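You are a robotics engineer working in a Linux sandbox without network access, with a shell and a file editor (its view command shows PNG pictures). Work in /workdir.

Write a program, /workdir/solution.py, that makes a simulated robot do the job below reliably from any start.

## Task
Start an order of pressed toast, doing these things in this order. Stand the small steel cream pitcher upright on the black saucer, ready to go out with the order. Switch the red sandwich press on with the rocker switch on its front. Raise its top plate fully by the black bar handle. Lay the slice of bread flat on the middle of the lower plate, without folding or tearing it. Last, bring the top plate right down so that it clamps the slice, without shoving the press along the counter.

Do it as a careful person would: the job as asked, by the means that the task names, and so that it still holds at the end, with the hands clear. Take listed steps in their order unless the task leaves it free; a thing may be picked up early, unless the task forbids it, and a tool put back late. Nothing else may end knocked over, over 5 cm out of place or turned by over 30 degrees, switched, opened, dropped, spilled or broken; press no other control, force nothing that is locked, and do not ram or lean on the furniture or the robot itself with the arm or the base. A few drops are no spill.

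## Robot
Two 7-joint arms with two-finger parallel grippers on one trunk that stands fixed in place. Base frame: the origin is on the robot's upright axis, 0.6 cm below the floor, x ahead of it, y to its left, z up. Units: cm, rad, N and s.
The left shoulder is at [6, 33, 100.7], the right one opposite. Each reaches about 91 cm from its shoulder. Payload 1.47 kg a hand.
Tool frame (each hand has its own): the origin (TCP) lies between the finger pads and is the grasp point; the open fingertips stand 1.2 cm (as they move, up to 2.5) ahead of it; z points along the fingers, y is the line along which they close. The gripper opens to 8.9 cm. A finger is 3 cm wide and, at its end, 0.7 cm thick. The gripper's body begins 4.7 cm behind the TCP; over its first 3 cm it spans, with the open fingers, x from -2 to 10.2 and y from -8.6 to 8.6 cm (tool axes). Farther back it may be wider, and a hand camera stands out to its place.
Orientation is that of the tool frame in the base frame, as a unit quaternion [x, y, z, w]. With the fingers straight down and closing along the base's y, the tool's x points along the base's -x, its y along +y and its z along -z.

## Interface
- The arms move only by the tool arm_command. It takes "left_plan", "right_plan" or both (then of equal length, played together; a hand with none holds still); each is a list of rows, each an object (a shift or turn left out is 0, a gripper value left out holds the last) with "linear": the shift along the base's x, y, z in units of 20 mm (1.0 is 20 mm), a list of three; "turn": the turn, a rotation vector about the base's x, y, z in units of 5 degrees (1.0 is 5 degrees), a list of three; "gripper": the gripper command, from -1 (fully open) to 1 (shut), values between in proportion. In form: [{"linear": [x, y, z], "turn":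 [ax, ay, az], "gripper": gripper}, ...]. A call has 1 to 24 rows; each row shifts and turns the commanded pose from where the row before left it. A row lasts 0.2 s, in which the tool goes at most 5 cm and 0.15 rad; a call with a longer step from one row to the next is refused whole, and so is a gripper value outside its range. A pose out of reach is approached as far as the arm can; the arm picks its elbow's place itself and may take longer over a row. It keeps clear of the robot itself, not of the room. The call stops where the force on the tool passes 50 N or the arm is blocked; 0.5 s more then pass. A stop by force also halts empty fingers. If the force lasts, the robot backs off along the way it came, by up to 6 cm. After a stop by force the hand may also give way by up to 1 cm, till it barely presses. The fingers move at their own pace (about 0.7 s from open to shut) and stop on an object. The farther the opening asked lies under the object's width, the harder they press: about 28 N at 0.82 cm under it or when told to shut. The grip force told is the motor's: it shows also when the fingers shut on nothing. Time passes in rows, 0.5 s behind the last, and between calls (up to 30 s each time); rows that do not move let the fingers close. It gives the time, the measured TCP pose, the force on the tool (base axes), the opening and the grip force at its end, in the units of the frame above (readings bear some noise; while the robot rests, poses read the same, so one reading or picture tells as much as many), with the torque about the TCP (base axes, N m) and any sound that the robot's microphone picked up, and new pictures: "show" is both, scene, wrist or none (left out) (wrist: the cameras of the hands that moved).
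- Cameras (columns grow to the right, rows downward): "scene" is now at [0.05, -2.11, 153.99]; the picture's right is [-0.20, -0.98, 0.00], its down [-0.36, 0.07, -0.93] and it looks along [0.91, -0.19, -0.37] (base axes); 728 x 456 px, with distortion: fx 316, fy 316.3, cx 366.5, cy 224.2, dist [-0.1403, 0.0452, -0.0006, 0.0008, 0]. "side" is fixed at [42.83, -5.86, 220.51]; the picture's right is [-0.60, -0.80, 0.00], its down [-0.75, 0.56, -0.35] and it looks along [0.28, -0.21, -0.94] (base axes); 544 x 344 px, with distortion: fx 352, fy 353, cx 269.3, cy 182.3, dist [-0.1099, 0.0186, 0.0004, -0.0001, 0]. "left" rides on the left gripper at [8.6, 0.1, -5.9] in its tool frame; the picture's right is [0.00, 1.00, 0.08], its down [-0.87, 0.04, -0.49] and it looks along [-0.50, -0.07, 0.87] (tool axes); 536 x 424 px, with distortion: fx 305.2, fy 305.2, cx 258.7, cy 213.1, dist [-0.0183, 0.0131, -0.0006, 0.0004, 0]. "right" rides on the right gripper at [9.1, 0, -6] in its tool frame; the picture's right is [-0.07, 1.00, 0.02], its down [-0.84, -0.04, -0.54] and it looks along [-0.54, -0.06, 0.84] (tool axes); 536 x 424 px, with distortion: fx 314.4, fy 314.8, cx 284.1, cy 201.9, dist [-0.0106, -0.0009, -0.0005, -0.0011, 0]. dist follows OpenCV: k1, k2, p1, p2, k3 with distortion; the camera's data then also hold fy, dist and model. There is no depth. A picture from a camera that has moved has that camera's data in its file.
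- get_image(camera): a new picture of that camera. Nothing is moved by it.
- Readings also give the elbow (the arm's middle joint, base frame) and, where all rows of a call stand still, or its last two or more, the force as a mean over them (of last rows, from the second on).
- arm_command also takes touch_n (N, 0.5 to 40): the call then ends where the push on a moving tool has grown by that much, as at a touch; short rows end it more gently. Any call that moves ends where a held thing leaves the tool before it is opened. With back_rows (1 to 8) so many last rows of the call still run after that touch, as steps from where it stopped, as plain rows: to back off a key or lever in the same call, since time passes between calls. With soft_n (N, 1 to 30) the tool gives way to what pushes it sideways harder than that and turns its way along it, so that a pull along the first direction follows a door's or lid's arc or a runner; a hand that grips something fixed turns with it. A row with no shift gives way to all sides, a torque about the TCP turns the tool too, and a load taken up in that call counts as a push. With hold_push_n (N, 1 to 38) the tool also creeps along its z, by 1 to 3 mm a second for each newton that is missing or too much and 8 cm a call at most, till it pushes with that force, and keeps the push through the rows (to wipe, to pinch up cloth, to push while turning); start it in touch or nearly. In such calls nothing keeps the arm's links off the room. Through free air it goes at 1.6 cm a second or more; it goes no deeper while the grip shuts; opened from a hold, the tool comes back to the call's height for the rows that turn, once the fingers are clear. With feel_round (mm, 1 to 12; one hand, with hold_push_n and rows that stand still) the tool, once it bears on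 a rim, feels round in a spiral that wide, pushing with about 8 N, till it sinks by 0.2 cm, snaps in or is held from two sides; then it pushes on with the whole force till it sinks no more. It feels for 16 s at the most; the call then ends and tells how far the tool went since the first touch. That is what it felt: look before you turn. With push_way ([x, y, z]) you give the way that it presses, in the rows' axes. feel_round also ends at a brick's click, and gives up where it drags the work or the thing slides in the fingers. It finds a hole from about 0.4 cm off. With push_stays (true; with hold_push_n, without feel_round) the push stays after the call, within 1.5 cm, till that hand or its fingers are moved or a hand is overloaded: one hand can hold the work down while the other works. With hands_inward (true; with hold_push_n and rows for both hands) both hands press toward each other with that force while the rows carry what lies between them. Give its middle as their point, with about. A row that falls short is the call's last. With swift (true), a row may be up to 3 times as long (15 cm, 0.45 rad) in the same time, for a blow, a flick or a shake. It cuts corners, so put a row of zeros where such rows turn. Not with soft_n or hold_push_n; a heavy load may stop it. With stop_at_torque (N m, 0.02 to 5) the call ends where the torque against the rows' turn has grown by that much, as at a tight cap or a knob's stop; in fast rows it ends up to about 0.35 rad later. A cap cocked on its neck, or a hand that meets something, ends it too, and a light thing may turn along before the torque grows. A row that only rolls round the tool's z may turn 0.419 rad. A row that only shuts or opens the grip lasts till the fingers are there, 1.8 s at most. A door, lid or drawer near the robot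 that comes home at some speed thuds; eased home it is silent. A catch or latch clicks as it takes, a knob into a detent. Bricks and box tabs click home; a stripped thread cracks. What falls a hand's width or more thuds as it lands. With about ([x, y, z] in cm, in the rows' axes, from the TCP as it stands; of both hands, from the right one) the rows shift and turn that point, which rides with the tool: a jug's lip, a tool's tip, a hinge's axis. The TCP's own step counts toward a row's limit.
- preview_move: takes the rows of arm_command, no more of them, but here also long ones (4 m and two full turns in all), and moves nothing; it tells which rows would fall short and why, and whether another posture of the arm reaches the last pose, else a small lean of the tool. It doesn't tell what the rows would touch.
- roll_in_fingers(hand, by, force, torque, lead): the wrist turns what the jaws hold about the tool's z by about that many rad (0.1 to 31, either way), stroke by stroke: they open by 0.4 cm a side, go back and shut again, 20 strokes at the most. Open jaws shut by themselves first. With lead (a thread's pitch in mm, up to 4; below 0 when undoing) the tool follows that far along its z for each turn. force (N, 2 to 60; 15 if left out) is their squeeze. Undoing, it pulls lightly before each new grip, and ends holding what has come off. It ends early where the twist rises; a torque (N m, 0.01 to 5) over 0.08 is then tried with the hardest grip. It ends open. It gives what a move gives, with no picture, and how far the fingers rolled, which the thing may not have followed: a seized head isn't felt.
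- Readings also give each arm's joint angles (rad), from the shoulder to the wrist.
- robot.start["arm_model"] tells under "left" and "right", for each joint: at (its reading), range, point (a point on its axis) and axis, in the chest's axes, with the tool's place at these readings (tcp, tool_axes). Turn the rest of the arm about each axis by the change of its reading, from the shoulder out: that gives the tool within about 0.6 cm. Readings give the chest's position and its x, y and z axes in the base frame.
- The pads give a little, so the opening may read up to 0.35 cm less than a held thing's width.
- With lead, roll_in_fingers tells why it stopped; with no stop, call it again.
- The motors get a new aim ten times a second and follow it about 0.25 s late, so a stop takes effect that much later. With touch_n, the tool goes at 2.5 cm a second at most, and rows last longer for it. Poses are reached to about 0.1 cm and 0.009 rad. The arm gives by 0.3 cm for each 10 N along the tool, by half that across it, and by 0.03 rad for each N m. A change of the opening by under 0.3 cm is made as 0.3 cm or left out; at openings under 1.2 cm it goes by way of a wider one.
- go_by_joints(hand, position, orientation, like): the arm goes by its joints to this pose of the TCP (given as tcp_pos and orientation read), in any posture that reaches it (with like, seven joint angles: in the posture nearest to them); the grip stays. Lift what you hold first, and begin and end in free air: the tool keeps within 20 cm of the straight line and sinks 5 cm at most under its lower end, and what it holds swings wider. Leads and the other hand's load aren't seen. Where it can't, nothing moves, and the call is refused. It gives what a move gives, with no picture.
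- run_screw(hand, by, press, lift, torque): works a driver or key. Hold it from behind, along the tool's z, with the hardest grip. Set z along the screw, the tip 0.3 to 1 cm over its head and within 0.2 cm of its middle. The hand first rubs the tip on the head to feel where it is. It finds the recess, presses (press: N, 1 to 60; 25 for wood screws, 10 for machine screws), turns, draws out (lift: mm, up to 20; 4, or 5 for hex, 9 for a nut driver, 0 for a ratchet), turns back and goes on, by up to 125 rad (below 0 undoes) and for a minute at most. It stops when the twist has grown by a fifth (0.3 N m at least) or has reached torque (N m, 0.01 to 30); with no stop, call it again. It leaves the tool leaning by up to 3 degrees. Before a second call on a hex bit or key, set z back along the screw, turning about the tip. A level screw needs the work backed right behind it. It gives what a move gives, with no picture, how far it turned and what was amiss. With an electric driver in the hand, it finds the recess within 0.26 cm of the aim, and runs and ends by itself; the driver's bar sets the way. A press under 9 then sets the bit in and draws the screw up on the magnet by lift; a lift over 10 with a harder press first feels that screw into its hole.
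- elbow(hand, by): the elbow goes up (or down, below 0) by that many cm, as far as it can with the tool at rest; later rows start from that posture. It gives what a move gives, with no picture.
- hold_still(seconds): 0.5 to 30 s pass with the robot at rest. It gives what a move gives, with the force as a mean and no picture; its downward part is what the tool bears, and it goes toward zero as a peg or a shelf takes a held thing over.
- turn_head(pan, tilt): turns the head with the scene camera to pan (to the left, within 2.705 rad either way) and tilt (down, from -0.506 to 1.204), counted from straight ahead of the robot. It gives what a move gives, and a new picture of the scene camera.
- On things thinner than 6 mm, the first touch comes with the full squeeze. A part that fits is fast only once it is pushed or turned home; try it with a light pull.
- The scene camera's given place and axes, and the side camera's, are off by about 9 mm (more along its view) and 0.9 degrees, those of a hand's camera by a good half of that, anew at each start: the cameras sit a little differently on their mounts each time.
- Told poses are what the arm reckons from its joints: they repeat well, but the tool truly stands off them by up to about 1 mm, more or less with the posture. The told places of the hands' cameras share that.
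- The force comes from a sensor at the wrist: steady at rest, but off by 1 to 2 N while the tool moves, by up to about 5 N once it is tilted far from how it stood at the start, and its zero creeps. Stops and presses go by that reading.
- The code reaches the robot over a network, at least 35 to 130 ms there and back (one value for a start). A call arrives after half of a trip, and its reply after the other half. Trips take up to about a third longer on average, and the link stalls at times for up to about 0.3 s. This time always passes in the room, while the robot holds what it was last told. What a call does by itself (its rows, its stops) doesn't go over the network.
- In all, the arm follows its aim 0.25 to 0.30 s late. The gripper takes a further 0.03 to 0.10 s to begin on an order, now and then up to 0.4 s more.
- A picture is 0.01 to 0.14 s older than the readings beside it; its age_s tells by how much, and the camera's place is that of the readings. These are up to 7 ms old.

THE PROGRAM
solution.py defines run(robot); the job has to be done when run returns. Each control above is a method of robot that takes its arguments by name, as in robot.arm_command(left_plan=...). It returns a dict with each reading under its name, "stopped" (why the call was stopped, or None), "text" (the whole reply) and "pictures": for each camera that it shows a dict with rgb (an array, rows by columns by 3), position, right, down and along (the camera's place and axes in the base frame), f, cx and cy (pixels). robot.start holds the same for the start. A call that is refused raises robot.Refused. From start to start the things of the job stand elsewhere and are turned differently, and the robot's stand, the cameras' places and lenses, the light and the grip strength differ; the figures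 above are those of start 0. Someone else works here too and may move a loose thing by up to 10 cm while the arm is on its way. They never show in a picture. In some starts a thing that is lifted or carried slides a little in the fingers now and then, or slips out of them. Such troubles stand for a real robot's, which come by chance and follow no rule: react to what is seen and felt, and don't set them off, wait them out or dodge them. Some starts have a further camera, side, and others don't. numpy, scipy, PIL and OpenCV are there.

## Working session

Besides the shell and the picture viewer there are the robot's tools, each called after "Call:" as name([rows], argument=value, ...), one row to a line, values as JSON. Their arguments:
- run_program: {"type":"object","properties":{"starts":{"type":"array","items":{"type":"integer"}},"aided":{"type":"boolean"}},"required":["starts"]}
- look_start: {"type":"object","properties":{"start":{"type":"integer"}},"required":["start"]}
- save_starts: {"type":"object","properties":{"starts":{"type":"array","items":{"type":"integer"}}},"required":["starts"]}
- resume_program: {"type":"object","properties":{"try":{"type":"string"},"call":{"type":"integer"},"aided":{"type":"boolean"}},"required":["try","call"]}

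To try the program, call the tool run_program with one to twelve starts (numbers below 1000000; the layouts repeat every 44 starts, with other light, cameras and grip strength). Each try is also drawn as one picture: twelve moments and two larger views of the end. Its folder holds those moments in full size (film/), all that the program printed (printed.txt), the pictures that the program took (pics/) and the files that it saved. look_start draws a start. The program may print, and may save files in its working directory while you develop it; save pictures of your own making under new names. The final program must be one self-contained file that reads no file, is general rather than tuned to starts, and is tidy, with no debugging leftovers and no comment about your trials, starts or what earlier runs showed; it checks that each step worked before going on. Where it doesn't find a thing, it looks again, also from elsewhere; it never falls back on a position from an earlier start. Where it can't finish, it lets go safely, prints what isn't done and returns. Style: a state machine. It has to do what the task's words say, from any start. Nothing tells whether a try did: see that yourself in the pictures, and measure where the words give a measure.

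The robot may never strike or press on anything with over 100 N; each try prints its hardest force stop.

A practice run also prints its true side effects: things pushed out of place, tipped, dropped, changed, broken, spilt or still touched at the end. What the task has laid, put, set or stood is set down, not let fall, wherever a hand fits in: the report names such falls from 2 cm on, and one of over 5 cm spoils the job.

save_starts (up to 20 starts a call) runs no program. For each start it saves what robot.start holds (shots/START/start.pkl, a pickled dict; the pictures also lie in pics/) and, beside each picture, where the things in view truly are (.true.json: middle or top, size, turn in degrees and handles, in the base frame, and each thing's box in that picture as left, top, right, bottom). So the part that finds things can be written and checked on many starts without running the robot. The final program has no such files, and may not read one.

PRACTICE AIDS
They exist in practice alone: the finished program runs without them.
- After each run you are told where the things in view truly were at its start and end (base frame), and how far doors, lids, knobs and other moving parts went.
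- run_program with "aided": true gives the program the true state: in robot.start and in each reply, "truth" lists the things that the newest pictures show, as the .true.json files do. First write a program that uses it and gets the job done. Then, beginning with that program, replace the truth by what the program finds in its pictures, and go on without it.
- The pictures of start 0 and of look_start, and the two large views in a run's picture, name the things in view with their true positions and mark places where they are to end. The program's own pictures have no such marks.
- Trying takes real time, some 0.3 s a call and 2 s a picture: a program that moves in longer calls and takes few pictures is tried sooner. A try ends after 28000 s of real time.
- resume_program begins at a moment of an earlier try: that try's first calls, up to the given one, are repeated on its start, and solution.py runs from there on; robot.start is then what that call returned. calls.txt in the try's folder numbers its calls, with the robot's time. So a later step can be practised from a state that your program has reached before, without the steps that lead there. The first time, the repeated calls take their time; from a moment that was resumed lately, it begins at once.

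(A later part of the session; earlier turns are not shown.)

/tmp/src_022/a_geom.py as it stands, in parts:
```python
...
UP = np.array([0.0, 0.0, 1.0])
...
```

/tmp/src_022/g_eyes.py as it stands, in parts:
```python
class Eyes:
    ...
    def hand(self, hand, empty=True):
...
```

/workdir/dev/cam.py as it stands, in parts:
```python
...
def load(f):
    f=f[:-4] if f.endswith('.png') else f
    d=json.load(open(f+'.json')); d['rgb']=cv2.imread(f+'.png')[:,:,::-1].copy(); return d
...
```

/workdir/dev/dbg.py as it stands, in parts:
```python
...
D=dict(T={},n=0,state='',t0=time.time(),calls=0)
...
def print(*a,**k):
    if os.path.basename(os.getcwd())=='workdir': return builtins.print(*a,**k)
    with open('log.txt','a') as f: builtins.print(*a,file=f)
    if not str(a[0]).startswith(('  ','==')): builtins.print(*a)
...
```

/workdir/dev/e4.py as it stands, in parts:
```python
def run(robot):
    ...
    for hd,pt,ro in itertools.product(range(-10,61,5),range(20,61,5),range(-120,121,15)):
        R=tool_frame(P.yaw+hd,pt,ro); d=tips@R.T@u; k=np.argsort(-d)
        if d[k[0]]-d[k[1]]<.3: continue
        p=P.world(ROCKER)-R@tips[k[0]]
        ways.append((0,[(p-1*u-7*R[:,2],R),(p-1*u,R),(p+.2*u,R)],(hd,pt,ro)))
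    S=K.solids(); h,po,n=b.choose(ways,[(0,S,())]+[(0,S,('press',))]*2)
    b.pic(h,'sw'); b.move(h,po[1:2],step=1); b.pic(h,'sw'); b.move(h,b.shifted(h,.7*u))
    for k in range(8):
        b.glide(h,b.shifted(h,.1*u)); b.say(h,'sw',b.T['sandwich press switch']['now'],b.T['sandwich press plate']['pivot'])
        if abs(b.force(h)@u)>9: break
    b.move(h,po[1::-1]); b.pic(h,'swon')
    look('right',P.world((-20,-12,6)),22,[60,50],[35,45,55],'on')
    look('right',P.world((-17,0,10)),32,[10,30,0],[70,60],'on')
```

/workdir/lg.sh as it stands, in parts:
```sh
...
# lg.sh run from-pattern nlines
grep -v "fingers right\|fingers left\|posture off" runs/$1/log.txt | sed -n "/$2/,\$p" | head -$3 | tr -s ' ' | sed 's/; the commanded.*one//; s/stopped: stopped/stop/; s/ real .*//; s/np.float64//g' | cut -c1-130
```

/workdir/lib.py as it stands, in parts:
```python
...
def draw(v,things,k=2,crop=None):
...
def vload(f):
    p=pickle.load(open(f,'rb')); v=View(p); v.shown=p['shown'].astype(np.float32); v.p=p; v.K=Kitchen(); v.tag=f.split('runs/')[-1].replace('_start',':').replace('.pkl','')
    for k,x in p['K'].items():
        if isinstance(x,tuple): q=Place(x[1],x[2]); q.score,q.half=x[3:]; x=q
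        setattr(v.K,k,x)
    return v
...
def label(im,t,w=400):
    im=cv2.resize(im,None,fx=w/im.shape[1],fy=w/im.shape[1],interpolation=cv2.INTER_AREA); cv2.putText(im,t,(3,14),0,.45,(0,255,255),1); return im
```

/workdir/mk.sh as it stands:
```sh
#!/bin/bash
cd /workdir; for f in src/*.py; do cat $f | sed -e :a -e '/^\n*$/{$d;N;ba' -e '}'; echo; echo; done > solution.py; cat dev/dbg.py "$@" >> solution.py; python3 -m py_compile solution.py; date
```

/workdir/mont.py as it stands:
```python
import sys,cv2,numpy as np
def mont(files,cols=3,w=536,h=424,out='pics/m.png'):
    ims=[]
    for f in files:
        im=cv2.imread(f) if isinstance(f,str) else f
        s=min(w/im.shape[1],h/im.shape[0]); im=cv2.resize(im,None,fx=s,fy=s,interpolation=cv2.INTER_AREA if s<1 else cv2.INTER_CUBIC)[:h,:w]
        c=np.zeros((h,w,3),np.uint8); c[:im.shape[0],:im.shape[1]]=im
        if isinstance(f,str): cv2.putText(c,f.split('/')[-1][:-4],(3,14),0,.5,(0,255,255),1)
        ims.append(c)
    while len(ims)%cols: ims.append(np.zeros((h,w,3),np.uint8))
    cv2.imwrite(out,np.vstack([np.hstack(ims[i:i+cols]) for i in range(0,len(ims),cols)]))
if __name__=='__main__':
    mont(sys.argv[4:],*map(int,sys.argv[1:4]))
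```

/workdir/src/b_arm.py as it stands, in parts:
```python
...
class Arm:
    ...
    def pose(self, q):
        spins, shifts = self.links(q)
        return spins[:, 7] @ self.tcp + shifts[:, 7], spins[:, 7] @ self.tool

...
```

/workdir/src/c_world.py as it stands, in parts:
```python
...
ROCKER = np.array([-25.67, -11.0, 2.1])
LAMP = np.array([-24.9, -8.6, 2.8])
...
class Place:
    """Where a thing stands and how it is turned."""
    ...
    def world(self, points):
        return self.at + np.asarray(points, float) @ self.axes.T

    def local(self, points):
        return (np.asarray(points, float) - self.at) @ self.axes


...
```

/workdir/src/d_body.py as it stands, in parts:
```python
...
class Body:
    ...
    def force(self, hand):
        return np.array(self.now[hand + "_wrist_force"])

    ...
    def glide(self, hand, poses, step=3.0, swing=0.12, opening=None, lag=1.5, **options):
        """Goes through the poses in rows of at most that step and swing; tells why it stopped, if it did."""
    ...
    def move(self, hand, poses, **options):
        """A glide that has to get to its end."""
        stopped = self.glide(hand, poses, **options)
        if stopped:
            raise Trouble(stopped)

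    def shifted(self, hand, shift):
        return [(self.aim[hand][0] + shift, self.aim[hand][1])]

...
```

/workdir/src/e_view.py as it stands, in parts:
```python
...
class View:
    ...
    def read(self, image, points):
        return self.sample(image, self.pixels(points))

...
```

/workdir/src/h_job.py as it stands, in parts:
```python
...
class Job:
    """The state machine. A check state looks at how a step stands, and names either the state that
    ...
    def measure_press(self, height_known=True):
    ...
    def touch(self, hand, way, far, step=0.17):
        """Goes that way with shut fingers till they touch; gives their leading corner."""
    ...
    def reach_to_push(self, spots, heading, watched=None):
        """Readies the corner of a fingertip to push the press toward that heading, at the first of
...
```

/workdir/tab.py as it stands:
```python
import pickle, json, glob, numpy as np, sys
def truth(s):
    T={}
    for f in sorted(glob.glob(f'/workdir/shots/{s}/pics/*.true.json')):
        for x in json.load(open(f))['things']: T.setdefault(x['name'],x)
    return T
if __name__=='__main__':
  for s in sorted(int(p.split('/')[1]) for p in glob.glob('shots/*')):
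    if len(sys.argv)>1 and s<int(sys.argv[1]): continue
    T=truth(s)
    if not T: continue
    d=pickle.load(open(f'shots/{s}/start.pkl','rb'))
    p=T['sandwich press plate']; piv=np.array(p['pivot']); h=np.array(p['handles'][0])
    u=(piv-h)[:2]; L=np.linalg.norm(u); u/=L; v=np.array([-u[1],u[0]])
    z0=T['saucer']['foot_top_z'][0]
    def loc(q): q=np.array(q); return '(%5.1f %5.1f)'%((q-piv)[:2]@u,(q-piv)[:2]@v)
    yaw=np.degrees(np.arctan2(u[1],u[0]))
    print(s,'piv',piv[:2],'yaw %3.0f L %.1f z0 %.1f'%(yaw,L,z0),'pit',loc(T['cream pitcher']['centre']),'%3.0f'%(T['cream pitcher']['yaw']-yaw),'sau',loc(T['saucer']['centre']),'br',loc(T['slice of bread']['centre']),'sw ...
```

```bash
cd /workdir && export OMP_NUM_THREADS=1 OPENBLAS_NUM_THREADS=1; cat > t30.py <<'E'
from lib import *
import re
rows=[]
for d in sorted(glob.glob('runs/0[2-9]*')):
    fs=sorted(glob.glob(d+'/v*switch_on*'))
    if len(fs)<2: continue
    try: L=open(d+'/log.txt').read().split('== switch_on')[1].split('==')[0]
    except: continue
    if 'pushed' not in L: continue
    p=pickle.load(open(fs[1],'rb')); k=p['K']['press']; P=Place(k[1],k[2]); t=p['truth'].get('sandwich press switch')
    if not t: continue
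    st=re.findall(r'chose (\w)\w+ \S+ \[\((.*,.*,.*)\)\]',L)[0]
    pu=re.findall(r'pushed (\S+) \[(.*?)\] \[(.*?)\]',L)
    rows.append((len(pu),d[5:].replace('_start',':'),st,P.local(t['pivot']),[(round(float(b.split()[0]),1),float(c.split()[0])) for a,b,c in pu]))
for r in sorted(rows,key=lambda r:(r[0],r[3][2])): print(r[1],*r[2],r[3],*r[4])
E
python3 t30.py; cat src/a_geom.py | sed -n 1,200p
```

```text
032:10 r 30, 20, -45 [-25.14 -10.99   2.5 ] (-1.3, 1.24)
037:10 r 30, 20, -45 [-25.15 -10.96   2.52] (-0.8, 1.21)
032:11 r 50, 20, -30 [-25.03 -11.09   2.61] (-7.5, 1.39)
037:46 l 50, 15, -30 [-25.48 -10.9    2.66] (-4.4, 0.84)
037:18 r 50, 20, -30 [-24.95 -11.11   2.67] (-6.5, 1.41)
032:18 r 50, 20, -30 [-24.98 -11.12   2.67] (-5.4, 1.35)
042:22 r 30, 20, -45 [-25.39 -11.07   2.68] (-3.5, 1.16)
039:30 l 30, 20, -45 [-25.57 -10.89   2.68] (-4.7, 0.94)
022:19 r 30, 20, -45 [-25.55 -11.25   2.68] (-2.3, 0.89)
039:67 r 50, 20, -30 [-25.54 -11.09   2.69] (-7.7, 0.84)
039:32 r 30, 30, -60 [-25.02 -10.92   2.7 ] (-2.9, 1.47)
034:19 r 30, 20, -45 [-25.53 -11.26   2.71] (-2.3, 0.9)
034:62 r 40, 20, -45 [-25.58 -10.99   2.71] (-2.8, 0.84)
042:66 r 30, 20, -45 [-25.13 -11.11   2.71] (-4.0, 1.4)
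022:15 r 30, 20, -45 [-25.36 -11.     2.72] (-3.6, 1.16)
042:110 r 30, 20, -45 [-25.38 -10.81   2.73] (-4.3, 0.98)
032:12 r 40, 20, -45 [-25.25 -10.92   2.73] (-2.2, 1.23)
034:15 r 30, 20, -45 [-25.36 -10.99   2.74] (-3.1, 1.16)
029:2 l 40, 20, -45 [-25.36 -10.79   2.74] (-2.6, 1.03)
039:33 l 30, 15, -45 [-25.28 -10.74   2.74] (-2.3, 1.14)
032:5 r 40, 20, -45 [-25.51 -11.03   2.75] (-4.0, 1.06)
038:104 r 30, 20, -45 [-25.21 -10.99   2.76] (-3.3, 1.33)
038:23 l 30, 20, -45 [-25.55 -10.84   2.77] (-3.3, 0.81)
034:1 r 30, 20, -45 [-25.1  -11.13   2.78] (-1.8, 1.28)
042:244 r 30, 55, -45 [-25.25 -11.04   2.79] (-5.6, 1.17)
038:26 r 30, 20, -45 [-25.33 -11.05   2.79] (-3.7, 1.07)
037:44 r 30, 15, -45 [-24.89 -10.96   2.79] (-6.2, 1.46)
034:47 r 30, 20, -45 [-25.4  -11.02   2.79] (-2.0, 1.04)
034:51 r 50, 35, -75 [-25.21 -10.94   2.81] (-3.1, 1.24)
032:8 r 30, 20, -45 [-25.47 -11.06   2.83] (-3.7, 0.97)
038:20 l 30, 15, -45 [-25.35 -10.95   2.85] (-2.3, 1.19)
037:50 r 60, 30, -75 [-25.03 -11.06   2.87] (-3.1, 1.36)
038:27 l 30, 20, -45 [-25.42 -11.35   3.08] (-1.5, 1.11)
034:54 r 30, 20, -45 [-25.28 -11.02   2.57] (-4.5, 1.03) (-5.5, 1.2)
037:48 r 30, 15, -45 [-25.47 -10.92   2.65] (-5.8, 0.89) (-6.8, 1.1)
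034:17 r 50, 20, -30 [-25.28 -11.24   2.69] (-6.3, 1.03) (-10.3, 1.07)
032:14 r 30, 20, -45 [-25.31 -11.06   2.7 ] (-4.6, 0.95) (-4.9, 1.15)
037:13 l 40, 15, -30 [-25.39 -11.1    2.71] (-5.9, 1.01) (-7.2, 1.14)
038:21 r 40, 20, -45 [-25.33 -10.98   2.71] (-4.0, 1.04) (-5.4, 1.24)
029:4 r 30, 20, -45 [-25.44 -11.11   2.71] (-3.3, 0.93) (-3.9, 1.08)
029:0 r 30, 20, -45 [-25.41 -10.78   2.71] (-5.1, 0.89) (-7.3, 1.13)
022:0 r 30, 20, -45 [-25.44 -10.79   2.72] (-4.5, 0.84) (-5.6, 1.05)
038:25 r 40, 20, -45 [-25.51 -11.21   2.73] (-4.0, 0.94) (-5.9, 1.17)
029:57 r 40, 20, -45 [-25.35 -11.07   2.74] (-5.5, 1.06) (-3.6, 1.23)
042:418 r 30, 20, -45 [-25.38 -11.11   2.74] (-7.9, 0.96) (-9.4, 1.13)
042:330 r 30, 20, -45 [-25.45 -10.8    2.74] (-5.7, 0.87) (-6.9, 1.06)
022:7 r 50, 35, -75 [-25.15 -10.75   2.75] (-5.8, 1.18) (-4.9, 1.37)
022:57 r 40, 20, -45 [-25.34 -11.08   2.76] (-5.4, 1.08) (-4.2, 1.27)
029:7 r 50, 35, -75 [-25.15 -10.76   2.76] (-4.9, 1.16) (-5.8, 1.36)
022:5 r 40, 20, -45 [-25.54 -11.06   2.76] (-5.7, 0.9) (-7.3, 1.08)
038:24 r 30, 55, -45 [-25.38 -10.93   2.76] (-5.8, 0.97) (-7.5, 1.09)
039:28 r 40, 15, -60 [-25.33 -10.92   2.76] (-5.6, 0.97) (-5.2, 1.15)
032:9 r 30, 20, -45 [-25.41 -10.79   2.77] (-4.3, 0.94) (-6.1, 1.16)
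039:29 r 40, 20, -45 [-25.14 -10.95   2.77] (-5.6, 1.18) (-6.2, 1.4)
034:44 r 30, 20, -45 [-24.91 -10.94   2.79] (-7.4, 1.45) (-8.6, 1.62)
029:3 r 30, 20, -45 [-25.21 -10.87   2.82] (-5.3, 1.11) (-5.9, 1.3)
032:16 r 30, 20, -45 [-25.45 -10.82   2.85] (-4.3, 0.86) (-5.5, 1.08)
029:16 r 30, 20, -45 [-25.45 -10.81   2.86] (-4.9, 0.87) (-5.4, 1.06)
037:60 r 30, 20, -45 [-25.43 -11.17   2.87] (-5.4, 0.91) (-5.1, 1.11)
022:16 r 30, 20, -45 [-25.53 -10.7    2.87] (-4.5, 0.79) (-5.5, 1.0)
029:6 r 40, 30, -60 [-25.5  -11.24   2.88] (-5.0, 0.84) (-3.0, 1.14)
022:6 r 40, 30, -60 [-25.47 -11.27   2.89] (-5.5, 0.89) (-4.9, 1.15)
032:6 r 40, 30, -60 [-25.47 -11.26   2.89] (-5.0, 0.86) (-5.3, 1.14)
038:94 r 60, 30, -75 [-25.45 -11.18   2.93] (-5.2, 0.81) (-4.9, 1.13)
039:31 l 0, 35, 120 [-25.34 -11.04   2.7 ] (-4.5, 1.01) (-5.9, 1.03) (-7.7, 1.26)
042:112 r 30, 55, -45 [-25.31 -11.07   2.77] (-7.1, 1.05) (-11.1, 1.1) (-13.4, 1.29)
"""Starts an order of pressed toast.

A state machine stands the cream pitcher on the saucer, switches the sandwich
press on, raises its top plate, lays the slice of bread on the lower plate and
brings the top plate down. Things are found with the head camera, measured with
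the hand cameras and by touch, and every move is first tried on a model of the
arms and of what stands around them. Lengths are in cm and forces in N; angles
of tools and things are in degrees, those of joints in rad.
"""
import collections
import contextlib
import functools
import itertools

import cv2
import numpy as np
from scipy import ndimage
from scipy.spatial.transform import Rotation

# ---------------------------------------------------------------- geometry

UP = np.array([0.0, 0.0, 1.0])
HANDS = ("left", "right")
OPEN = 8.89


def unit(v):
    v = np.asarray(v, float)
    return v / (np.linalg.norm(v, axis=-1, keepdims=True) + 1e-12)


def sin(a):
    return np.sin(np.radians(a))


def cos(a):
    return np.cos(np.radians(a))


def wrap(a, period=360.0):
    return (a + period / 2) % period - period / 2


def xyz(x, y, z):
    return np.stack(np.broadcast_arrays(x, y, z), -1).astype(float)


def level(a):
    """The level unit vector with that heading."""
    return xyz(cos(a), sin(a), 0.0)


def bearing(v):
    return float(np.degrees(np.arctan2(v[1], v[0])))


def turn(axis, a):
    return Rotation.from_rotvec(np.radians(a) * np.asarray(axis, float)).as_matrix()


def rotvec(R):
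    return Rotation.from_matrix(R).as_rotvec()


def tool_frame(heading, pitch, roll=0.0):
    """Fingers along that heading, pitched down; at no roll the camera is on top."""
    z = level(heading) * cos(pitch) - UP * sin(pitch)
    x = level(heading) * sin(pitch) + UP * cos(pitch)
    return np.column_stack([x, np.cross(z, x), z]) @ turn(UP, roll)


def lead(opening):
    """How far the fingertips stand ahead of the TCP at that opening."""
    return np.sqrt(5.5 ** 2 - (opening / 2 - 0.9) ** 2) - 2.99


def between(start, end, step, swing):
    """Poses on the straight way from one (position, axes) to another, the last included."""
    shift, spin = end[0] - start[0], rotvec(end[1] @ start[1].T)
    n = int(max(1, np.ceil(np.linalg.norm(shift) / step), np.ceil(np.linalg.norm(spin) / swing)))
    parts = np.arange(1, n + 1)[:, None] / n
    return list(zip(start[0] + shift * parts, Rotation.from_rotvec(spin * parts).as_matrix() @ start[1]))
```

```bash
cd /workdir && export OMP_NUM_THREADS=1 OPENBLAS_NUM_THREADS=1; cat > t31.py <<'E'
from lib import *
ims=[]
for d in ['042_start22','039_start31','038_start20','037_start46','042_start244','038_start24']:
    fs=sorted(glob.glob('runs/'+d+'/v*switch_on*'))
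    for f in (fs[1],fs[-1]):
        v=vload(f); T=v.p['truth']; P=v.K.press; pv=P.local(T['sandwich press switch']['pivot'])
        pts=P.world(pv+np.array([(-.3,y,z) for y in(-.8,.8) for z in(-1.2,0,1.2)]+[(0,2.4,0)]))
        v.rgb=255*(v.rgb/255.)**.6
        im=draw(v,[pts],5,70); im=cv2.resize(im,(300,300)); ims.append(label(im,v.tag[:12],300))
mont(ims,4,300,300)
E
python3 t31.py; cat src/d_body.py
```

```text
# ---------------------------------------------------------------- planning and moving

class Trouble(Exception):
    """A step did not work out."""


class Body:
    """The robot: its readings, its moves, and the choice of hand and posture for them.

    One hand at most is busy; the other arm stands in its rest posture meanwhile."""

    def __init__(self, robot):
        self.robot = robot
        self.now = dict(robot.start)
        chest = np.array(self.now["chest position"])
        self.arms = {hand: Arm(self.now["arm_model"][hand], chest) for hand in HANDS}
        self.aim = {hand: self.pose(hand) for hand in HANDS}
        self.rest = {hand: self.joints(hand) for hand in HANDS}
        self.asked = dict.fromkeys(HANDS)
        self.busy = None
        self.chosen, self.shunned = [], []

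    def call(self, control, **arguments):
        reply = getattr(self.robot, control)(**arguments)
        self.now.update(reply)
        return reply

    def pose(self, hand):
        return np.array(self.now[hand + "_tcp_pos"]), Rotation.from_quat(self.now[hand + "_orientation"]).as_matrix()

    def joints(self, hand):
        return np.array(self.now[hand + "_joint angles"])

    def opening(self, hand):
        return float(np.clip(self.now[hand + "_opening"], 0, OPEN))

    def force(self, hand):
        return np.array(self.now[hand + "_wrist_force"])

    def squeeze(self, hand):
        return self.now[hand + "_grip_force"]

    def glide(self, hand, poses, step=3.0, swing=0.12, opening=None, lag=1.5, **options):
        """Goes through the poses in rows of at most that step and swing; tells why it stopped, if it did."""
        way = [self.aim[hand]]
        for pose in poses:
            way += between(way[-1], pose, step, swing)
        rows = [{"linear": ((b[0] - a[0]) / 2).tolist(), "turn": (np.degrees(rotvec(b[1] @ a[1].T)) / 5).tolist()}
                for a, b in zip(way, way[1:])]
        if opening not in (None, self.asked[hand]):
            rows[0]["gripper"], self.asked[hand] = float(1 - 2 * opening / OPEN), opening
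        for first in range(0, len(rows), 24):
            part = rows[first:first + 24]
            stopped = self.call("arm_command", **{hand + "_plan": part}, **options)["stopped"]
            if stopped:
                self.aim[hand], self.asked[hand] = self.pose(hand), None
                return stopped
        self.aim[hand] = way[-1]
        if np.linalg.norm(self.aim[hand][0] - self.pose(hand)[0]) > lag:
            self.aim[hand] = self.pose(hand)
            self.shunned += self.chosen
            return "the hand fell short"
        if "hold_push_n" in options:
            self.aim[hand] = (self.pose(hand)[0], way[-1][1])
        return None

    def move(self, hand, poses, **options):
        """A glide that has to get to its end."""
        stopped = self.glide(hand, poses, **options)
        if stopped:
            raise Trouble(stopped)

    def shifted(self, hand, shift):
        return [(self.aim[hand][0] + shift, self.aim[hand][1])]

    def grip(self, hand, opening):
        self.glide(hand, [self.aim[hand]], opening=opening)

    def own_parts(self, hand):
        """Distance functions of the trunk, the head and the other arm."""
        other = HANDS[hand == "left"]
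        centres = self.arms[other].balls(self.rest[other][None], OPEN)[0][0, HAND_BALLS:]
        tcp = self.arms[other].pose(self.rest[other][None])[0][0]
        shoulder, elbow, wrist = self.arms[other].shoulder, centres[4:6].mean(0), centres[11:13].mean(0)
        return {"mast": rod((-9, 0, 70), (-7, 0, 150), 5), "head": rod((-5, -3, 155), (-5, 3, 155), 10),
                "other column": rod(shoulder - 30 * UP, shoulder, 8), "other upper arm": rod(shoulder, elbow, 10),
                "other forearm": rod(elbow, wrist, 10), "other hand": rod(centres[13], tcp, 11)}

    def strain(self, hand, q, opening, solids, touched=()):
        """For each posture its least clearance, and a cost that grows near things and joint stops.

        The fingers are not held against the solids named in touched."""
        arm = self.arms[hand]
        centres, radii = arm.balls(q, opening)
        radii = radii + 1.0 * (np.arange(len(radii)) >= HAND_BALLS + 2)
        gaps = [np.delete(solid(centres) - radii, SHOULDER_BALL, 1)[:, FINGER_BALLS * (name in touched):].min(1)
                for name, solid in {**solids, **self.own_parts(hand)}.items()]
        outer = np.r_[0, 12, FINGER_BALLS:HAND_BALLS, HAND_BALLS + 11:len(radii)]
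        inner = np.arange(HAND_BALLS, HAND_BALLS + 4)
        apart = np.linalg.norm(centres[:, outer, None] - centres[:, None, inner], axis=-1)
        gaps.append((apart - radii[outer, None] - radii[inner]).min((1, 2)))
        gaps.append((rod(arm.shoulder - 30 * UP, arm.shoulder, 7.5)(centres[:, outer]) - radii[outer]).min(1))
        gaps = np.array(gaps)
        return gaps.min(0), 3 * np.exp(-np.maximum(gaps, -9)).sum(0) + 3 * np.exp(-arm.slack(q) / 0.15)

    def hand_room(self, hand, q, solids):
        """For each posture, how far the gripper is from the nearest thing."""
        centres, radii = self.arms[hand].balls(q, self.opening(hand))
        return np.min([(solid(centres) - radii)[:, :HAND_BALLS].min(1) for solid in solids.values()], 0)

    def plan(self, ways, stages, hands=HANDS):
        """Tries ways on the model arms; gives (cost, hand, first posture, way) for the clear ones, the best first.

        A way is (cost, poses, note). A stage is (opening, solids, touched) and holds on the
        stretch up to the pose of the same number."""
        if not ways:
            return []
        positions = np.array([[pose[0] for pose in way[1]] for way in ways])
        axes = np.array([[pose[1] for pose in way[1]] for way in ways])
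        liking = np.array([way[0] for way in ways], float)
        rough = np.zeros(len(ways))
        for k, (opening, solids, touched) in enumerate(stages):
            balls = hand_balls(opening)
            centres = positions[:, k, None] + balls[:, :3] @ axes[:, k].transpose(0, 2, 1)
            gaps = np.array([(solid(centres) - balls[:, 3])[:, FINGER_BALLS * (name in touched):].min(1)
                             for name, solid in solids.items()])
            rough = np.maximum(rough, np.where(gaps.min(0) > 0, 3 * np.exp(-np.abs(gaps)).sum(0), np.inf))
        found = []
        for hand in hands:
            reach = np.linalg.norm(positions - 24.7 * axes[..., 2] - self.arms[hand].shoulder, axis=-1).max(1)
            order = [k for k in np.argsort(rough + liking) if np.isfinite(rough[k]) and reach[k] < 72.5]
            for first in range(0, len(order), 40):
                batch = np.array(order[first:first + 40])
                if found and rough[batch[0]] + liking[batch[0]] > min(f[0] for f in found) - 0.2:
                    break
                postures = self.arms[hand].postures(positions[batch, 0], axes[batch, 0])
                found += [(cost + liking[batch[k]] + 0.5 * (self.busy not in (hand, None)), hand, q, ways[batch[k]])
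                          for cost, q, k in self.rehearse(hand, *postures, positions[batch], axes[batch], stages)]
        return sorted(found, key=lambda f: f[0])

    def choose(self, ways, stages, hands=HANDS):
        """Takes a hand to the first pose of the best way; gives the hand, the poses and the note."""
        opening, solids, _ = stages[0]
        for cost, hand, q, (_, poses, note) in self.plan(ways, stages, hands)[:12]:
            if self.busy != hand:
                self.park(solids)
                self.busy = hand
            if opening < self.opening(hand) - 0.3:
                self.grip(hand, opening)
            if self.travel(hand, q, solids, poses[0]) and (np.abs(q - self.joints(hand)).max() < 0.2
                                                           or self.can_go(hand, poses[1:], stages)):
                print('   chose',hand,round(cost,2),getattr(note,'args',[0,note])[1:],q.round(2)) #DBG
                self.chosen = [q]
                if opening > self.opening(hand) + 0.3:
                    self.grip(hand, opening)
                return hand, poses, note
        raise Trouble("no hand has a clear way")

    def park(self, solids):
        if self.busy and not any(self.travel(self.busy, self.rest[self.busy], solids) for _ in range(2)):
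            raise Trouble("the arm has no clear way back")
        self.busy = None

    def settle(self, hand, solids, eye, sights):
        """Gives an arm a rest posture that keeps off the lines from the eye to these points, and takes it there."""
        arm = self.arms[hand]
        q = np.random.default_rng(0).uniform((-2, -1.4, -1, 1.3, 0, 0.4, 0), (2, 0.2, 1, 2.7, 0, 2.0, 0), (1500, 7))
        centres, radii = arm.balls(q, OPEN)
        aside = np.min([(rod(eye, sight, 0)(centres) - radii).min(1) for sight in sights], 0)
        room = self.hand_room(hand, q, solids)
        gap, strain = self.strain(hand, q, OPEN, solids)
        cost = (strain + 3 * np.exp(-aside / 8) + 3 * np.exp(-room / 5) + 5 * np.exp(-np.maximum(gap, -9) / 2.5)
                + np.exp(-(centres[..., 0].min(1) + 15) / 4) + 0.2 * np.linalg.norm(q - (0, -0.7, 0, 2, 0, 1.4, 0), axis=1))
        self.busy = hand
        for k in np.argsort(cost)[:6]:
            if self.travel(hand, q[k], solids):
                print('   rest',hand,cost[k].round(2),aside[k].round(1),gap[k].round(1),q[k].round(2)) #DBG
                self.rest[hand], self.busy = self.joints(hand), None
                return
        raise Trouble("the arm has no clear way to a rest")

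    def can_go(self, hand, poses, stages):
        """Whether the way through these poses is clear from the present posture."""
        positions, axes = (np.array([part]) for part in zip(self.aim[hand], *poses))
        return bool(self.rehearse(hand, self.joints(hand)[None], np.zeros(1, int), positions, axes, stages))

    def rehearse(self, hand, q, index, positions, axes, stages):
        """Runs the model arm from each posture along the way of its index; gives (cost, first posture, index)
        for the clear runs. Postures like one from which the hand has fallen short cost more."""
        arm, first, cost, slack = self.arms[hand], q, np.zeros(len(q)), np.full(len(q), np.inf)
        for k, stage in enumerate(stages):
            before = max(k - 1, 0)
            shift = positions[:, k] - positions[:, before]
            spin = rotvec(axes[:, k] @ axes[:, before].transpose(0, 2, 1))
            n = int(1 + max(np.linalg.norm(shift, axis=1).max() / 6, np.linalg.norm(spin, axis=1).max() / 0.25))
            for part in np.arange(1, n + 1) / n:
                if not len(q):
                    return []
                last = q
                q, rest = arm.follow(q, (positions[:, before] + part * shift)[index],
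                                     (Rotation.from_rotvec(part * spin).as_matrix() @ axes[:, before])[index])
                gap, strain = self.strain(hand, q, *stage)
                jump = np.abs(q - last).max(1)
                cost = np.maximum(cost, strain + 4 * np.maximum(jump - 0.3, 0))
                slack = np.minimum(slack, arm.slack(q))
                keep = (rest < 0.1) & (gap > 0) & (slack > 0.06)
                q, index, first, cost, slack = q[keep], index[keep], first[keep], cost[keep], slack[keep]
        cost += 0.04 * np.linalg.norm(first - self.joints(hand), axis=1) + 0.05 * np.abs(first[:, 4]) + 2 * np.exp(-slack / 0.25)
        cost += sum(2 * np.exp(-np.linalg.norm(first - shunned, axis=1)) for shunned in self.shunned)
        return list(zip(cost, first, index))

    def route(self, hand, goal, solids):
        """Postures, from the present one to the goal, between which the joints can go straight."""
        arm, start, opening = self.arms[hand], self.joints(hand), self.opening(hand)
        ends = self.strain(hand, np.array([start, goal]), opening, solids)[0]
        parts = np.linspace(0, 1, 22)[:, None]

        def clear(a, b):
            q = (a[:, None] + (b - a)[:, None] * parts).reshape(-1, 7)
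            need = np.minimum(*(gap - 0.3 + 2 * np.abs(q - end).max(1) for gap, end in zip(ends, (start, goal))))
            return (self.strain(hand, q, opening, solids)[0] > np.minimum(need, 1.5)).reshape(len(a), -1).all(1)

        if clear(start[None], goal[None])[0]:
            return [start, goal]
        random = np.random.default_rng(0)
        trees = [[[start]], [[goal]]]
        for spread in np.linspace(0.15, 0.6, 10):
            tips = [np.array([path[-1] for path in tree]) for tree in trees]
            a, b = (random.choice(tip, 70) for tip in tips)
            via = a + (b - a) * random.beta(0.6, 0.6, (70, 1)) + random.normal(0, spread, (70, 7))
            via = via[(arm.slack(via) > 0.1) & (self.strain(hand, via, opening, solids)[0] > 1.5)]
            if not len(via):
                continue
            nearest = [np.linalg.norm((via[:, None] - tip)[..., :6], axis=-1).argmin(1) for tip in tips]
            free = [clear(tip[near], via) for tip, near in zip(tips, nearest)]
            routes = [trees[0][nearest[0][k]] + [via[k]] + trees[1][nearest[1][k]][::-1]
                      for k in np.flatnonzero(free[0] & free[1])]
            if routes:
                rest, route = min(routes, key=lambda r: np.linalg.norm(np.diff(r, axis=0), axis=1).sum())[1:], [start]
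                while rest:
                    k = max(np.flatnonzero(clear(np.tile(route[-1], (len(rest), 1)), np.array(rest))), default=0)
                    route, rest = route + [rest[k]], rest[k + 1:]
                return route
            for tree, near, ok in zip(trees, nearest, free):
                tree += [tree[near[k]] + [via[k]] for k in np.flatnonzero(ok)]
        return None

    def travel(self, hand, goal, solids, pose=None):
        """Takes the arm to a posture, and tells whether it got there. Moves by the joints need free air,
        so the tool is led by rows over a first or last stretch that lies close to things."""
        arm, route = self.arms[hand], self.route(hand, goal, solids)
        if route is None:
            print('   no route',hand,goal.round(2)) #DBG
            return False
        way = np.vstack([np.linspace(a, b, 8 + 8 * int(np.abs((b - a) / [1, 1, 1, 1, 1, 1, 3]).max()), endpoint=False)
                         for a, b in zip(route, route[1:])] + [goal])
        poses = list(zip(*arm.pose(way)))
        poses[-1] = pose or poses[-1]
        free = self.hand_room(hand, way, solids) > 4.5
        first, last = np.r_[free[:3], True].argmax(), len(way) - 1 - np.r_[free[:-4:-1], True].argmax()
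        self.move(hand, poses[1:first + 1])
        for k in (*range(8, last, 8), last):
            try:
                stopped = self.call("go_by_joints", hand=hand, position=poses[k][0].tolist(), like=way[k].tolist(),
                                    orientation=Rotation.from_matrix(poses[k][1]).as_quat().tolist())["stopped"]
            except self.robot.Refused:
                print('   refused',first,k,last,len(way),self.hand_room(hand,way,solids)[max(k-8,0):k+1].round(1),way[k]) #DBG
                return False
            self.aim[hand] = self.pose(hand) if stopped else poses[k]
            if np.abs(way[k]-self.joints(hand)).max()>.3: print('   POSTURE',k,last,way[k],(way[k]-self.joints(hand)).round(2)) #DBG
            if stopped:
                raise Trouble(stopped)
        if np.abs(way[last] - self.joints(hand)).max() > 0.7:
            return False
        self.move(hand, poses[last + 1:])
        if np.abs(goal-self.joints(hand)).max()>.3: print('   LED off',(goal-self.joints(hand)).round(2)) #DBG
        return True
```

View /workdir/pics/m.png

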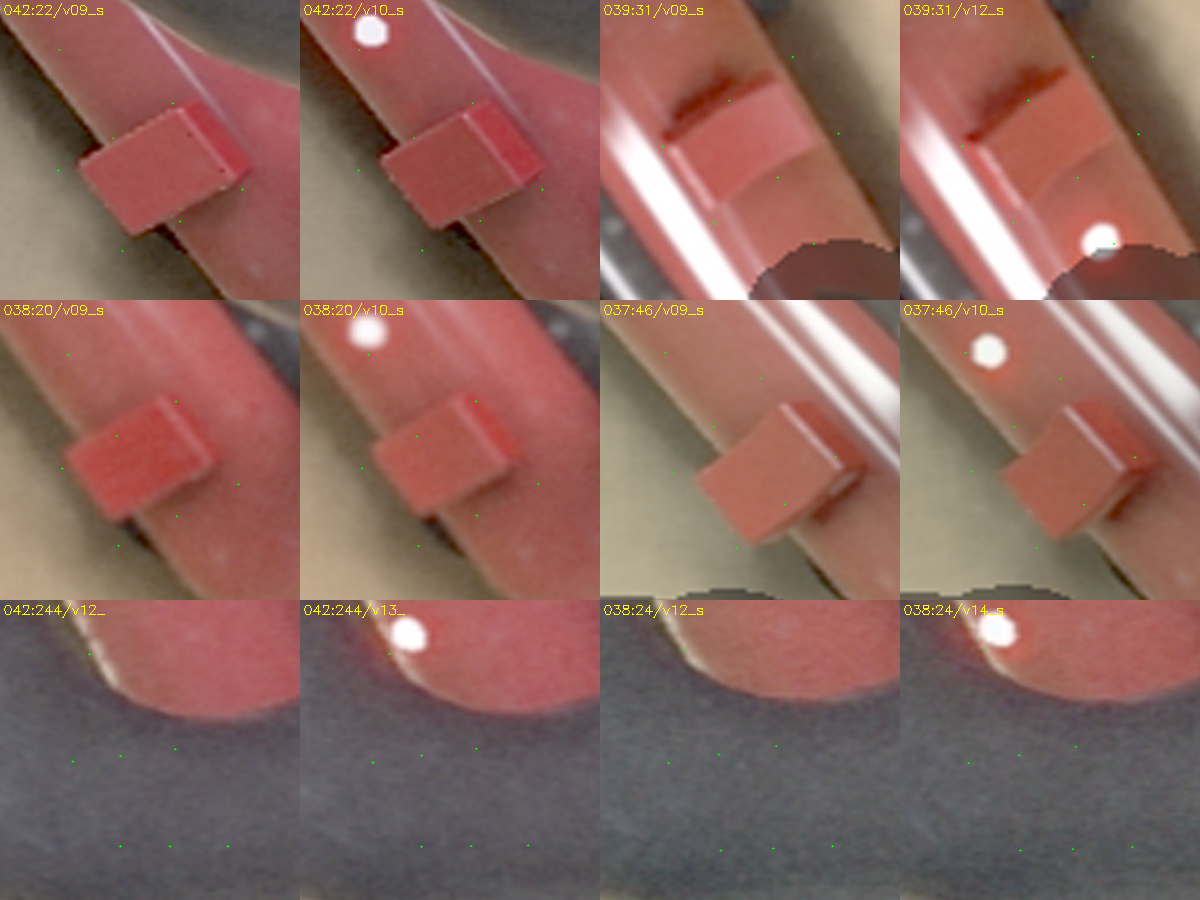

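```bash
cd /workdir && cat > dev/x_sw.py <<'E'

def _sw(self):
    body=self.body
    press = self.kitchen.press = self.measure_press()
    hand, (away, near, _) = self.reach_to_push([ROCKER], press.yaw, LAMP)
    def ang():
        self.eyes.hand(hand,False); return D['T']['sandwich press switch']['now']
    def trial(dz,down,limit=11.5):
        a0=ang(); n=(near[0]+dz*UP,near[1]); body.move(hand,[n],step=.5,touch_n=5)
        body.glide(hand,[body.aim[hand]]*3); f0=body.force(hand)
        self.touch(hand, press.axes[:, 0], 1.9, 0.1); way=press.axes[:,0]-down*UP
        print('   TRIAL',dz,down,a0)
        for k in range(8):
            body.glide(hand, body.shifted(hand, 0.1*way)*3)
            f=(body.force(hand)-f0)@press.axes; a=ang()
            print('     ',k,f,(body.pose(hand)[0]-n[0])@press.axes,a)
            if a*a0<-30 or -f[0]>limit: break
        body.move(hand,[n]); return ang()
    for dz,down in ((0,0),(0,.5),(-.2,0),(-.2,.5),(-.5,.5),(0,1),(.25,.5)):
        if trial(dz,down)>0 and trial(1.55,-.5)>0: break
    body.glide(hand,[away])
_sw.__name__='switch_on'; Job.switch_on=_sw
E
./mk.sh dev/x_sw.py; cp runs/042_start112/s038.pkl resume.pkl
```

```text
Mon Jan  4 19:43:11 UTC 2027
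```

Call:
resume_program(try="042_start112", call=38, aided=true)

```text
start 112: the simulator could not run this start; take another
```

```bash
cd /workdir; ls -t runs | head -3; cat mk.sh; python3 -c "import ast;ast.parse(open('solution.py').read())"; tail -30 runs/$(ls -t runs | head -1)/log.txt | cut -c1-120
```

```text
043_start112
042_start110
042_start330
#!/bin/bash
cd /workdir; for f in src/*.py; do cat $f | sed -e :a -e '/^\n*$/{$d;N;ba' -e '}'; echo; echo; done > solution.py; cat dev/dbg.py "$@" >> solution.py; python3 -m py_compile solution.py; datetail: cannot open 'runs/043_start112/log.txt' for reading: No such file or directory
```

```bash
cd /workdir && ls -la runs/043_start112; sed -n 34,42p runs/042_start112/calls.txt | cut -c1-150; df -h /workdir | tail -1
```

```text
total 108
drwxr-xr-x   3 agent agent  4096 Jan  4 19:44 .
drwxr-xr-x 117 agent agent  4096 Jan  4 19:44 ..
drwxr-xr-x   2 agent agent  4096 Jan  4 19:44 .link
-rw-r--r--   1 agent agent     0 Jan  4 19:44 printed.txt
-rw-r--r--   1 agent agent 97101 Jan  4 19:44 solution.py
34 71.3 s arm_command
35 72.8 s go_by_joints
36 74.6 s go_by_joints
37 75.7 s arm_command
38 75.8 s get_image
39 78.1 s go_by_joints
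40 79.9 s go_by_joints
41 80.0 s get_image
42 82.1 s arm_command
/dev/vda        252G  5.4G   76G   7% /
```

Call:
resume_program(try="042_start112", call=38, aided=true)

```text
start 112: the program ran to its end; ended at 239 s after 178 calls; force stops 0; side effects: none; picture: runs/044_start112/film.png
truly, at the start (base frame, cm): cream pitcher middle [72.2, -41.4, 96.7], turned 49.0 degrees; saucer middle [79.0, -18.4, 93.3], turned 49.0 degrees; sandwich press switch middle [33.8, -57.4, 95.0], turned to -7.0 degrees (shut -7.0, open 7.0); sandwich press plate middle [49.1, -53.4, 101.5], turned to -0.0 degrees (shut 0.0, open 100.0); slice of bread middle [55.8, -27.9, 92.9]; sandwich press middle [51.1, -54.5, 95.6], turned -119.0 degrees; bowl middle [23.1, -64.8, 94.6], turned 132.0 degrees
truly, at the end (base frame, cm): cream pitcher middle [80.3, -17.2, 97.6], turned 49.0 degrees; saucer middle [79.0, -18.4, 93.3], turned 49.0 degrees; sandwich press switch middle [34.1, -58.1, 95.0], turned to -7.0 degrees (shut -7.0, open 7.0); sandwich press plate middle [49.3, -53.7, 101.5], turned to -0.0 degrees (shut 0.0, open 100.0); slice of bread middle [55.8, -27.9, 92.9]
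truly, parts that move: sandwich press switch turns from -7 (shut) to 7 (open) degrees: -7 at the start, -7 to 7 on the way, -7 at the end; sandwich press plate turns from 0 (shut) to 100 (open) degrees: -0 at the start, -0 to -0 on the way, -0 at the end; soup drawer slides from 0 (shut) to 340 (open) mm: 0 at the start, 0 to 0 on the way, 0 at the end; soup kettle heat dial turns from 210 (shut) to 0 (open) degrees: 210 at the start, 210 to 210 on the way, 210 at the end; waffle drawer slides from 0 (shut) to 340 (open) mm: 40.2 at the start, 40.2 to 40.2 on the way, 40.2 at the end; oat ring knob turns from 0 (shut) to 300 (open) degrees: 0 at the start, 0 to 0 on the way, 0 at the end; corn flake knob turns from 0 (shut) to 300 (open) degrees: 0 at the start, 0 to 0 on the way, 0 at the end; cereal drawer slides from 0 (shut) to 340 (open) mm: 0 at the start, 0 to 0 on the way, 0 at the end
Done: the pitcher is on the saucer, and the press is on and shut on the slice.
```

```bash
cd /workdir && grep -v stopped runs/044_start112/log.txt | cut -c1-100
```

```text
== switch_on call 38 t 75.8 real 98
   chose right 0.25 [(0, 70)] [-0.45 -0.96  0.21  2.32 -0.16  1.12  0.52]
   fingers right [-0.06 -0.15 -0.38] 0.8
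   found press <[ 61.39 -60.24  92.23] -29.3> 0.61  err [-0.01  0.06  0.08] -0.1
   chose right 9.26 [(30, 55, -45)] [-1.61 -0.22  0.17  2.31 -2.41 -1.11  0.54]
   TRIAL 0 0 -7.0
      0 [-2.38  0.15 -0.2 ] [ 0.96 -0.02  0.02] -6.8
      1 [-4.44  0.15  0.1 ] [ 1.02 -0.    0.02] -6.6
      2 [-5.33  0.1   0.2 ] [ 1.04 -0.02  0.02] -6.5
      3 [-8.21  0.32  0.1 ] [ 1.06 -0.02  0.01] -6.4
      4 [-11.31   0.53   0.1 ] [ 1.08 -0.01  0.01] -6.3
      5 [-12.18   0.04   0.7 ] [ 1.18 -0.03  0.01] -6.2
   TRIAL 0 0.5 -6.9
      0 [-2.59 -0.08 -0.2 ] [ 1.03  0.   -0.01] -6.8
      1 [-4.58  0.18  2.1 ] [ 1.09 -0.   -0.02] -6.3
      2 [-5.47  0.14  2.4 ] [ 1.11  0.   -0.03] -6.3
      3 [-9.25  0.54  4.2 ] [ 1.15 -0.01 -0.05] -6.0
      4 [-12.5    1.01   4.4 ] [ 1.17 -0.   -0.05] -6.0
   TRIAL -0.2 0 -7.0
      0 [-2.69  0.1  -0.3 ] [ 1.01 -0.01 -0.01] -6.7
      1 [-4.66  0.14  0.1 ] [ 1.07 -0.03 -0.04] -6.4
      2 [-5.19 -0.16 -1.7 ] [ 1.08 -0.03 -0.04] -6.4
      3 [-7.03 -1.77 -1.8 ] [ 1.13 -0.03 -0.04] -6.2
      4 [-10.85  -1.5   -1.8 ] [ 1.14 -0.01 -0.04] -5.9
    heard: click 95
      5 [-9.45 -0.94 -0.5 ] [ 1.37 -0.05 -0.01] 7.0
   TRIAL 1.55 -0.5 7.0
      0 [-2.52  0.19 -0.4 ] [1.18 0.   0.11] 6.5
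      1 [-3.19  0.16 -0.4 ] [ 1.2  -0.    0.12] 6.5
      2 [-4.91  0.57  0.2 ] [1.27 0.03 0.18] 6.1
      3 [-5.99  0.65 -0.1 ] [1.38 0.   0.24] -7.0
   TRIAL -0.2 0.5 -7.0
      0 [-2.64  0.01 -0.4 ] [ 1.18  0.05 -0.01] -6.7
      1 [-4.66  0.14  1.5 ] [ 1.25  0.02 -0.02] -6.2
      2 [-5.47  0.14  1.9 ] [ 1.27  0.02 -0.03] -6.0
    heard: click 123
      3 [-7.36  1.26  2.3 ] [ 1.39  0.02 -0.11] 7.0
   TRIAL 1.55 -0.5 7.0
      0 [-1.88  0.09 -0.3 ] [ 1.19 -0.08  0.09] 6.6
      1 [-4.38 -1.19 -0.4 ] [ 1.27 -0.05  0.09] 6.2
      2 [-4.92 -0.01 -1.  ] [ 1.29 -0.07  0.18] 5.9
      3 [-5.75 -1.39 -0.5 ] [ 1.31 -0.07  0.17] 5.9
      4 [-8.71 -1.45 -2.3 ] [ 1.31 -0.06  0.18] 5.8
    heard: click 141
      5 [-7.47 -0.98 -1.5 ] [ 1.61 -0.06  0.35] -7.0
   TRIAL -0.5 0.5 -7.0
      0 [-2.92  0.31  1.7 ] [1.3  0.   0.01] -6.7
      1 [-4.68  0.58  1.9 ] [1.35 0.03 0.01] -6.3
      2 [-7.81 -0.6   4.3 ] [1.38 0.03 0.01] -6.0
      3 [-8.48 -0.63  4.5 ] [1.39 0.03 0.01] -6.0
      4 [-9.74 -0.42  4.9 ] [1.45 0.02 0.01] -4.4
      5 [-12.05   0.23   7.7 ] [ 1.5   0.02 -0.  ] -1.8
   TRIAL 0 1 -6.9
      0 [-2.59 -0.08 -0.1 ] [ 1.36  0.07 -0.03] -6.8
      1 [-4.89  0.12  2.1 ] [ 1.41  0.04 -0.04] -6.4
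      2 [-5.7   0.35  4.  ] [ 1.44  0.05 -0.05] -6.1
    heard: click 173
      3 [-6.69  0.49  2.5 ] [ 1.57  0.03 -0.24] 7.0
   TRIAL 1.55 -0.5 7.0
      0 [-2.3   0.43  0.  ] [1.37 0.04 0.1 ] 6.6
      1 [-4.81  0.4  -0.2 ] [1.43 0.04 0.09] 6.2
      2 [-5.89  0.48  0.1 ] [1.52 0.01 0.17] 6.0
      3 [-6.46  0.27 -1.3 ] [1.53 0.01 0.2 ] 4.7
      4 [-7.46  0.63 -1.  ] [ 1.59 -0.02  0.27] 1.4
    heard: click 191
      5 [-7.66  0.17 -1.1 ] [ 1.82 -0.06  0.36] -7.0
   TRIAL 0.25 0.5 -7.0
      0 [-2.46 -0.12 -0.3 ] [ 1.58 -0.01  0.03] -6.9
      1 [-5.38  0.19  2.1 ] [ 1.66 -0.02  0.01] -6.6
      2 [-5.47  0.14  2.1 ] [ 1.66 -0.02  0.01] -6.6
      3 [-8.13  0.6   4.2 ] [ 1.71 -0.03 -0.  ] -6.4
      4 [-11.78   0.96   4.4 ] [ 1.72 -0.02 -0.  ] -6.4
Done: the pitcher is on the saucer, and the press is on and shut on the slice.
```

```bash
cd /workdir && sed -i 's/for dz,down in .*/for dz,down in ((0,1),(.35,1),(-.25,1),(0,.7),(-.4,1),(0,0)):/; s/body.move(hand,\[n\]); return/body.move(hand,body.shifted(hand,-1.2*press.axes[:,0])); return/' dev/x_sw.py; ./mk.sh dev/x_sw.py; grep "== switch_on" runs/042_start418/log.txt; n=$(grep "== switch_on" runs/042_start418/log.txt | awk '{printf "%03d",$4}'); cp runs/042_start418/s$n.pkl resume.pkl
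```

```text
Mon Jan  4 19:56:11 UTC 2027
== switch_on call 46 t 101.7 real 149
```

Call:
resume_program(try="042_start418", call=46, aided=true)

```text
start 418: the program ran to its end; ended at 161 s after 57 calls; force stops 0; side effects: none; picture: runs/045_start418/film.png
truly, at the start (base frame, cm): cream pitcher middle [58.1, -58.6, 96.7], turned 40.0 degrees; saucer middle [62.6, -29.3, 93.3], turned 125.0 degrees; sandwich press plate middle [34.7, -69.7, 101.5], turned to -0.0 degrees (shut 0.0, open 100.0); slice of bread middle [49.7, -46.9, 92.9]
truly, at the end (base frame, cm): cream pitcher middle [64.1, -28.3, 97.6], turned 40.0 degrees; saucer middle [62.6, -29.3, 93.3], turned 125.0 degrees; sandwich press switch middle [18.9, -69.3, 95.0], turned to -6.9 degrees (shut -7.0, open 7.0); sandwich press plate middle [34.7, -69.8, 101.5], turned to -0.0 degrees (shut 0.0, open 100.0); slice of bread middle [49.7, -46.9, 92.9]
truly, parts that move: sandwich press plate turns from 0 (shut) to 100 (open) degrees: -0 at the start, -0 to -0 on the way, -0 at the end; oat ring knob turns from 0 (shut) to 300 (open) degrees: 0 at the start, 0 to 0 on the way, 0 at the end; soup drawer slides from 0 (shut) to 340 (open) mm: 0 at the start, 0 to 0 on the way, 0 at the end; soup kettle heat dial turns from 210 (shut) to 0 (open) degrees: 210 at the start, 210 to 210 on the way, 210 at the end; sandwich press switch turns from -7 (shut) to 7 (open) degrees: -7 at the start, -7 to 7 on the way, -6.9 at the end; cereal drawer slides from 0 (shut) to 340 (open) mm: 42.9 at the start, 42.9 to 42.9 on the way, 42.9 at the end; corn flake knob turns from 0 (shut) to 300 (open) degrees: 0 at the start, 0 to 0 on the way, 0 at the end
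Done: the pitcher is on the saucer, and the press is on and shut on the slice.
```

```bash
cd /workdir && grep -v stopped runs/$(ls -t runs | head -1)/log.txt | cut -c1-100
```

```text
== switch_on call 46 t 101.9 real 102
   POSTURE 16 16 [-0.57 -1.1  -0.21  2.38 -0.26  1.12  0.1 ] [ 0.72 -0.04 -0.29  0.01 -0.64 -0.04  0
   chose right 0.27 [(0, 70)] [-0.46 -1.12 -0.24  2.38 -0.35  1.15  0.18]
   fingers right [ 0.26 -0.2  -0.23] 0.73
   found press <[ 44.52 -79.91  92.26] -46.2> 0.70  err [ 0.02 -0.11  0.01] -0.4
   chose right 3.53 [(30, 20, -45)] [-0.78 -1.38 -1.38  2.78 -0.12  0.86 -2.19]
   TRIAL 0 1 -7.0
      0 [-2.14  0.66  1.4 ] [ 0.94 -0.01 -0.06] -6.5
      1 [-4.12  1.05  2.8 ] [ 0.97 -0.01 -0.09] -6.5
    heard: click 64
      2 [-2.04 -0.4   0.4 ] [ 1.11  0.   -0.28] -6.5
      3 [-4.75  0.54  2.3 ] [ 1.17  0.   -0.31] -6.5
      4 [-5.67  0.59  2.7 ] [ 1.2   0.   -0.42] -6.5
      5 [-8.44  1.17  3.9 ] [ 1.25  0.01 -0.5 ] -6.5
      6 [-9.62  0.22  4.6 ] [ 1.28  0.01 -0.55] -6.5
      7 [-12.67   0.66   5.7 ] [ 1.3  -0.   -0.57] -6.5
   TRIAL 1.55 -0.5 7.0
      0 [-2.7   0.37  0.2 ] [0.91 0.03 0.05] 6.6
      1 [-5.6   0.66  0.3 ] [0.95 0.03 0.07] 6.6
      2 [-4.47  0.54 -2.2 ] [1.02 0.04 0.09] 6.6
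    heard: click 88
      3 [-2.91  0.43 -1.  ] [1.15 0.02 0.16] 6.6
      4 [-5.17  0.53 -1.9 ] [1.22 0.01 0.21] 6.6
      5 [-6.43 -0.49 -2.5 ] [1.25 0.03 0.25] 6.6
      6 [-9.83 -0.13 -2.2 ] [1.28 0.03 0.29] 6.6
      7 [-11.61   0.47   1.9 ] [ 1.37 -0.01  0.48] 6.6
Done: the pitcher is on the saucer, and the press is on and shut on the slice.
```

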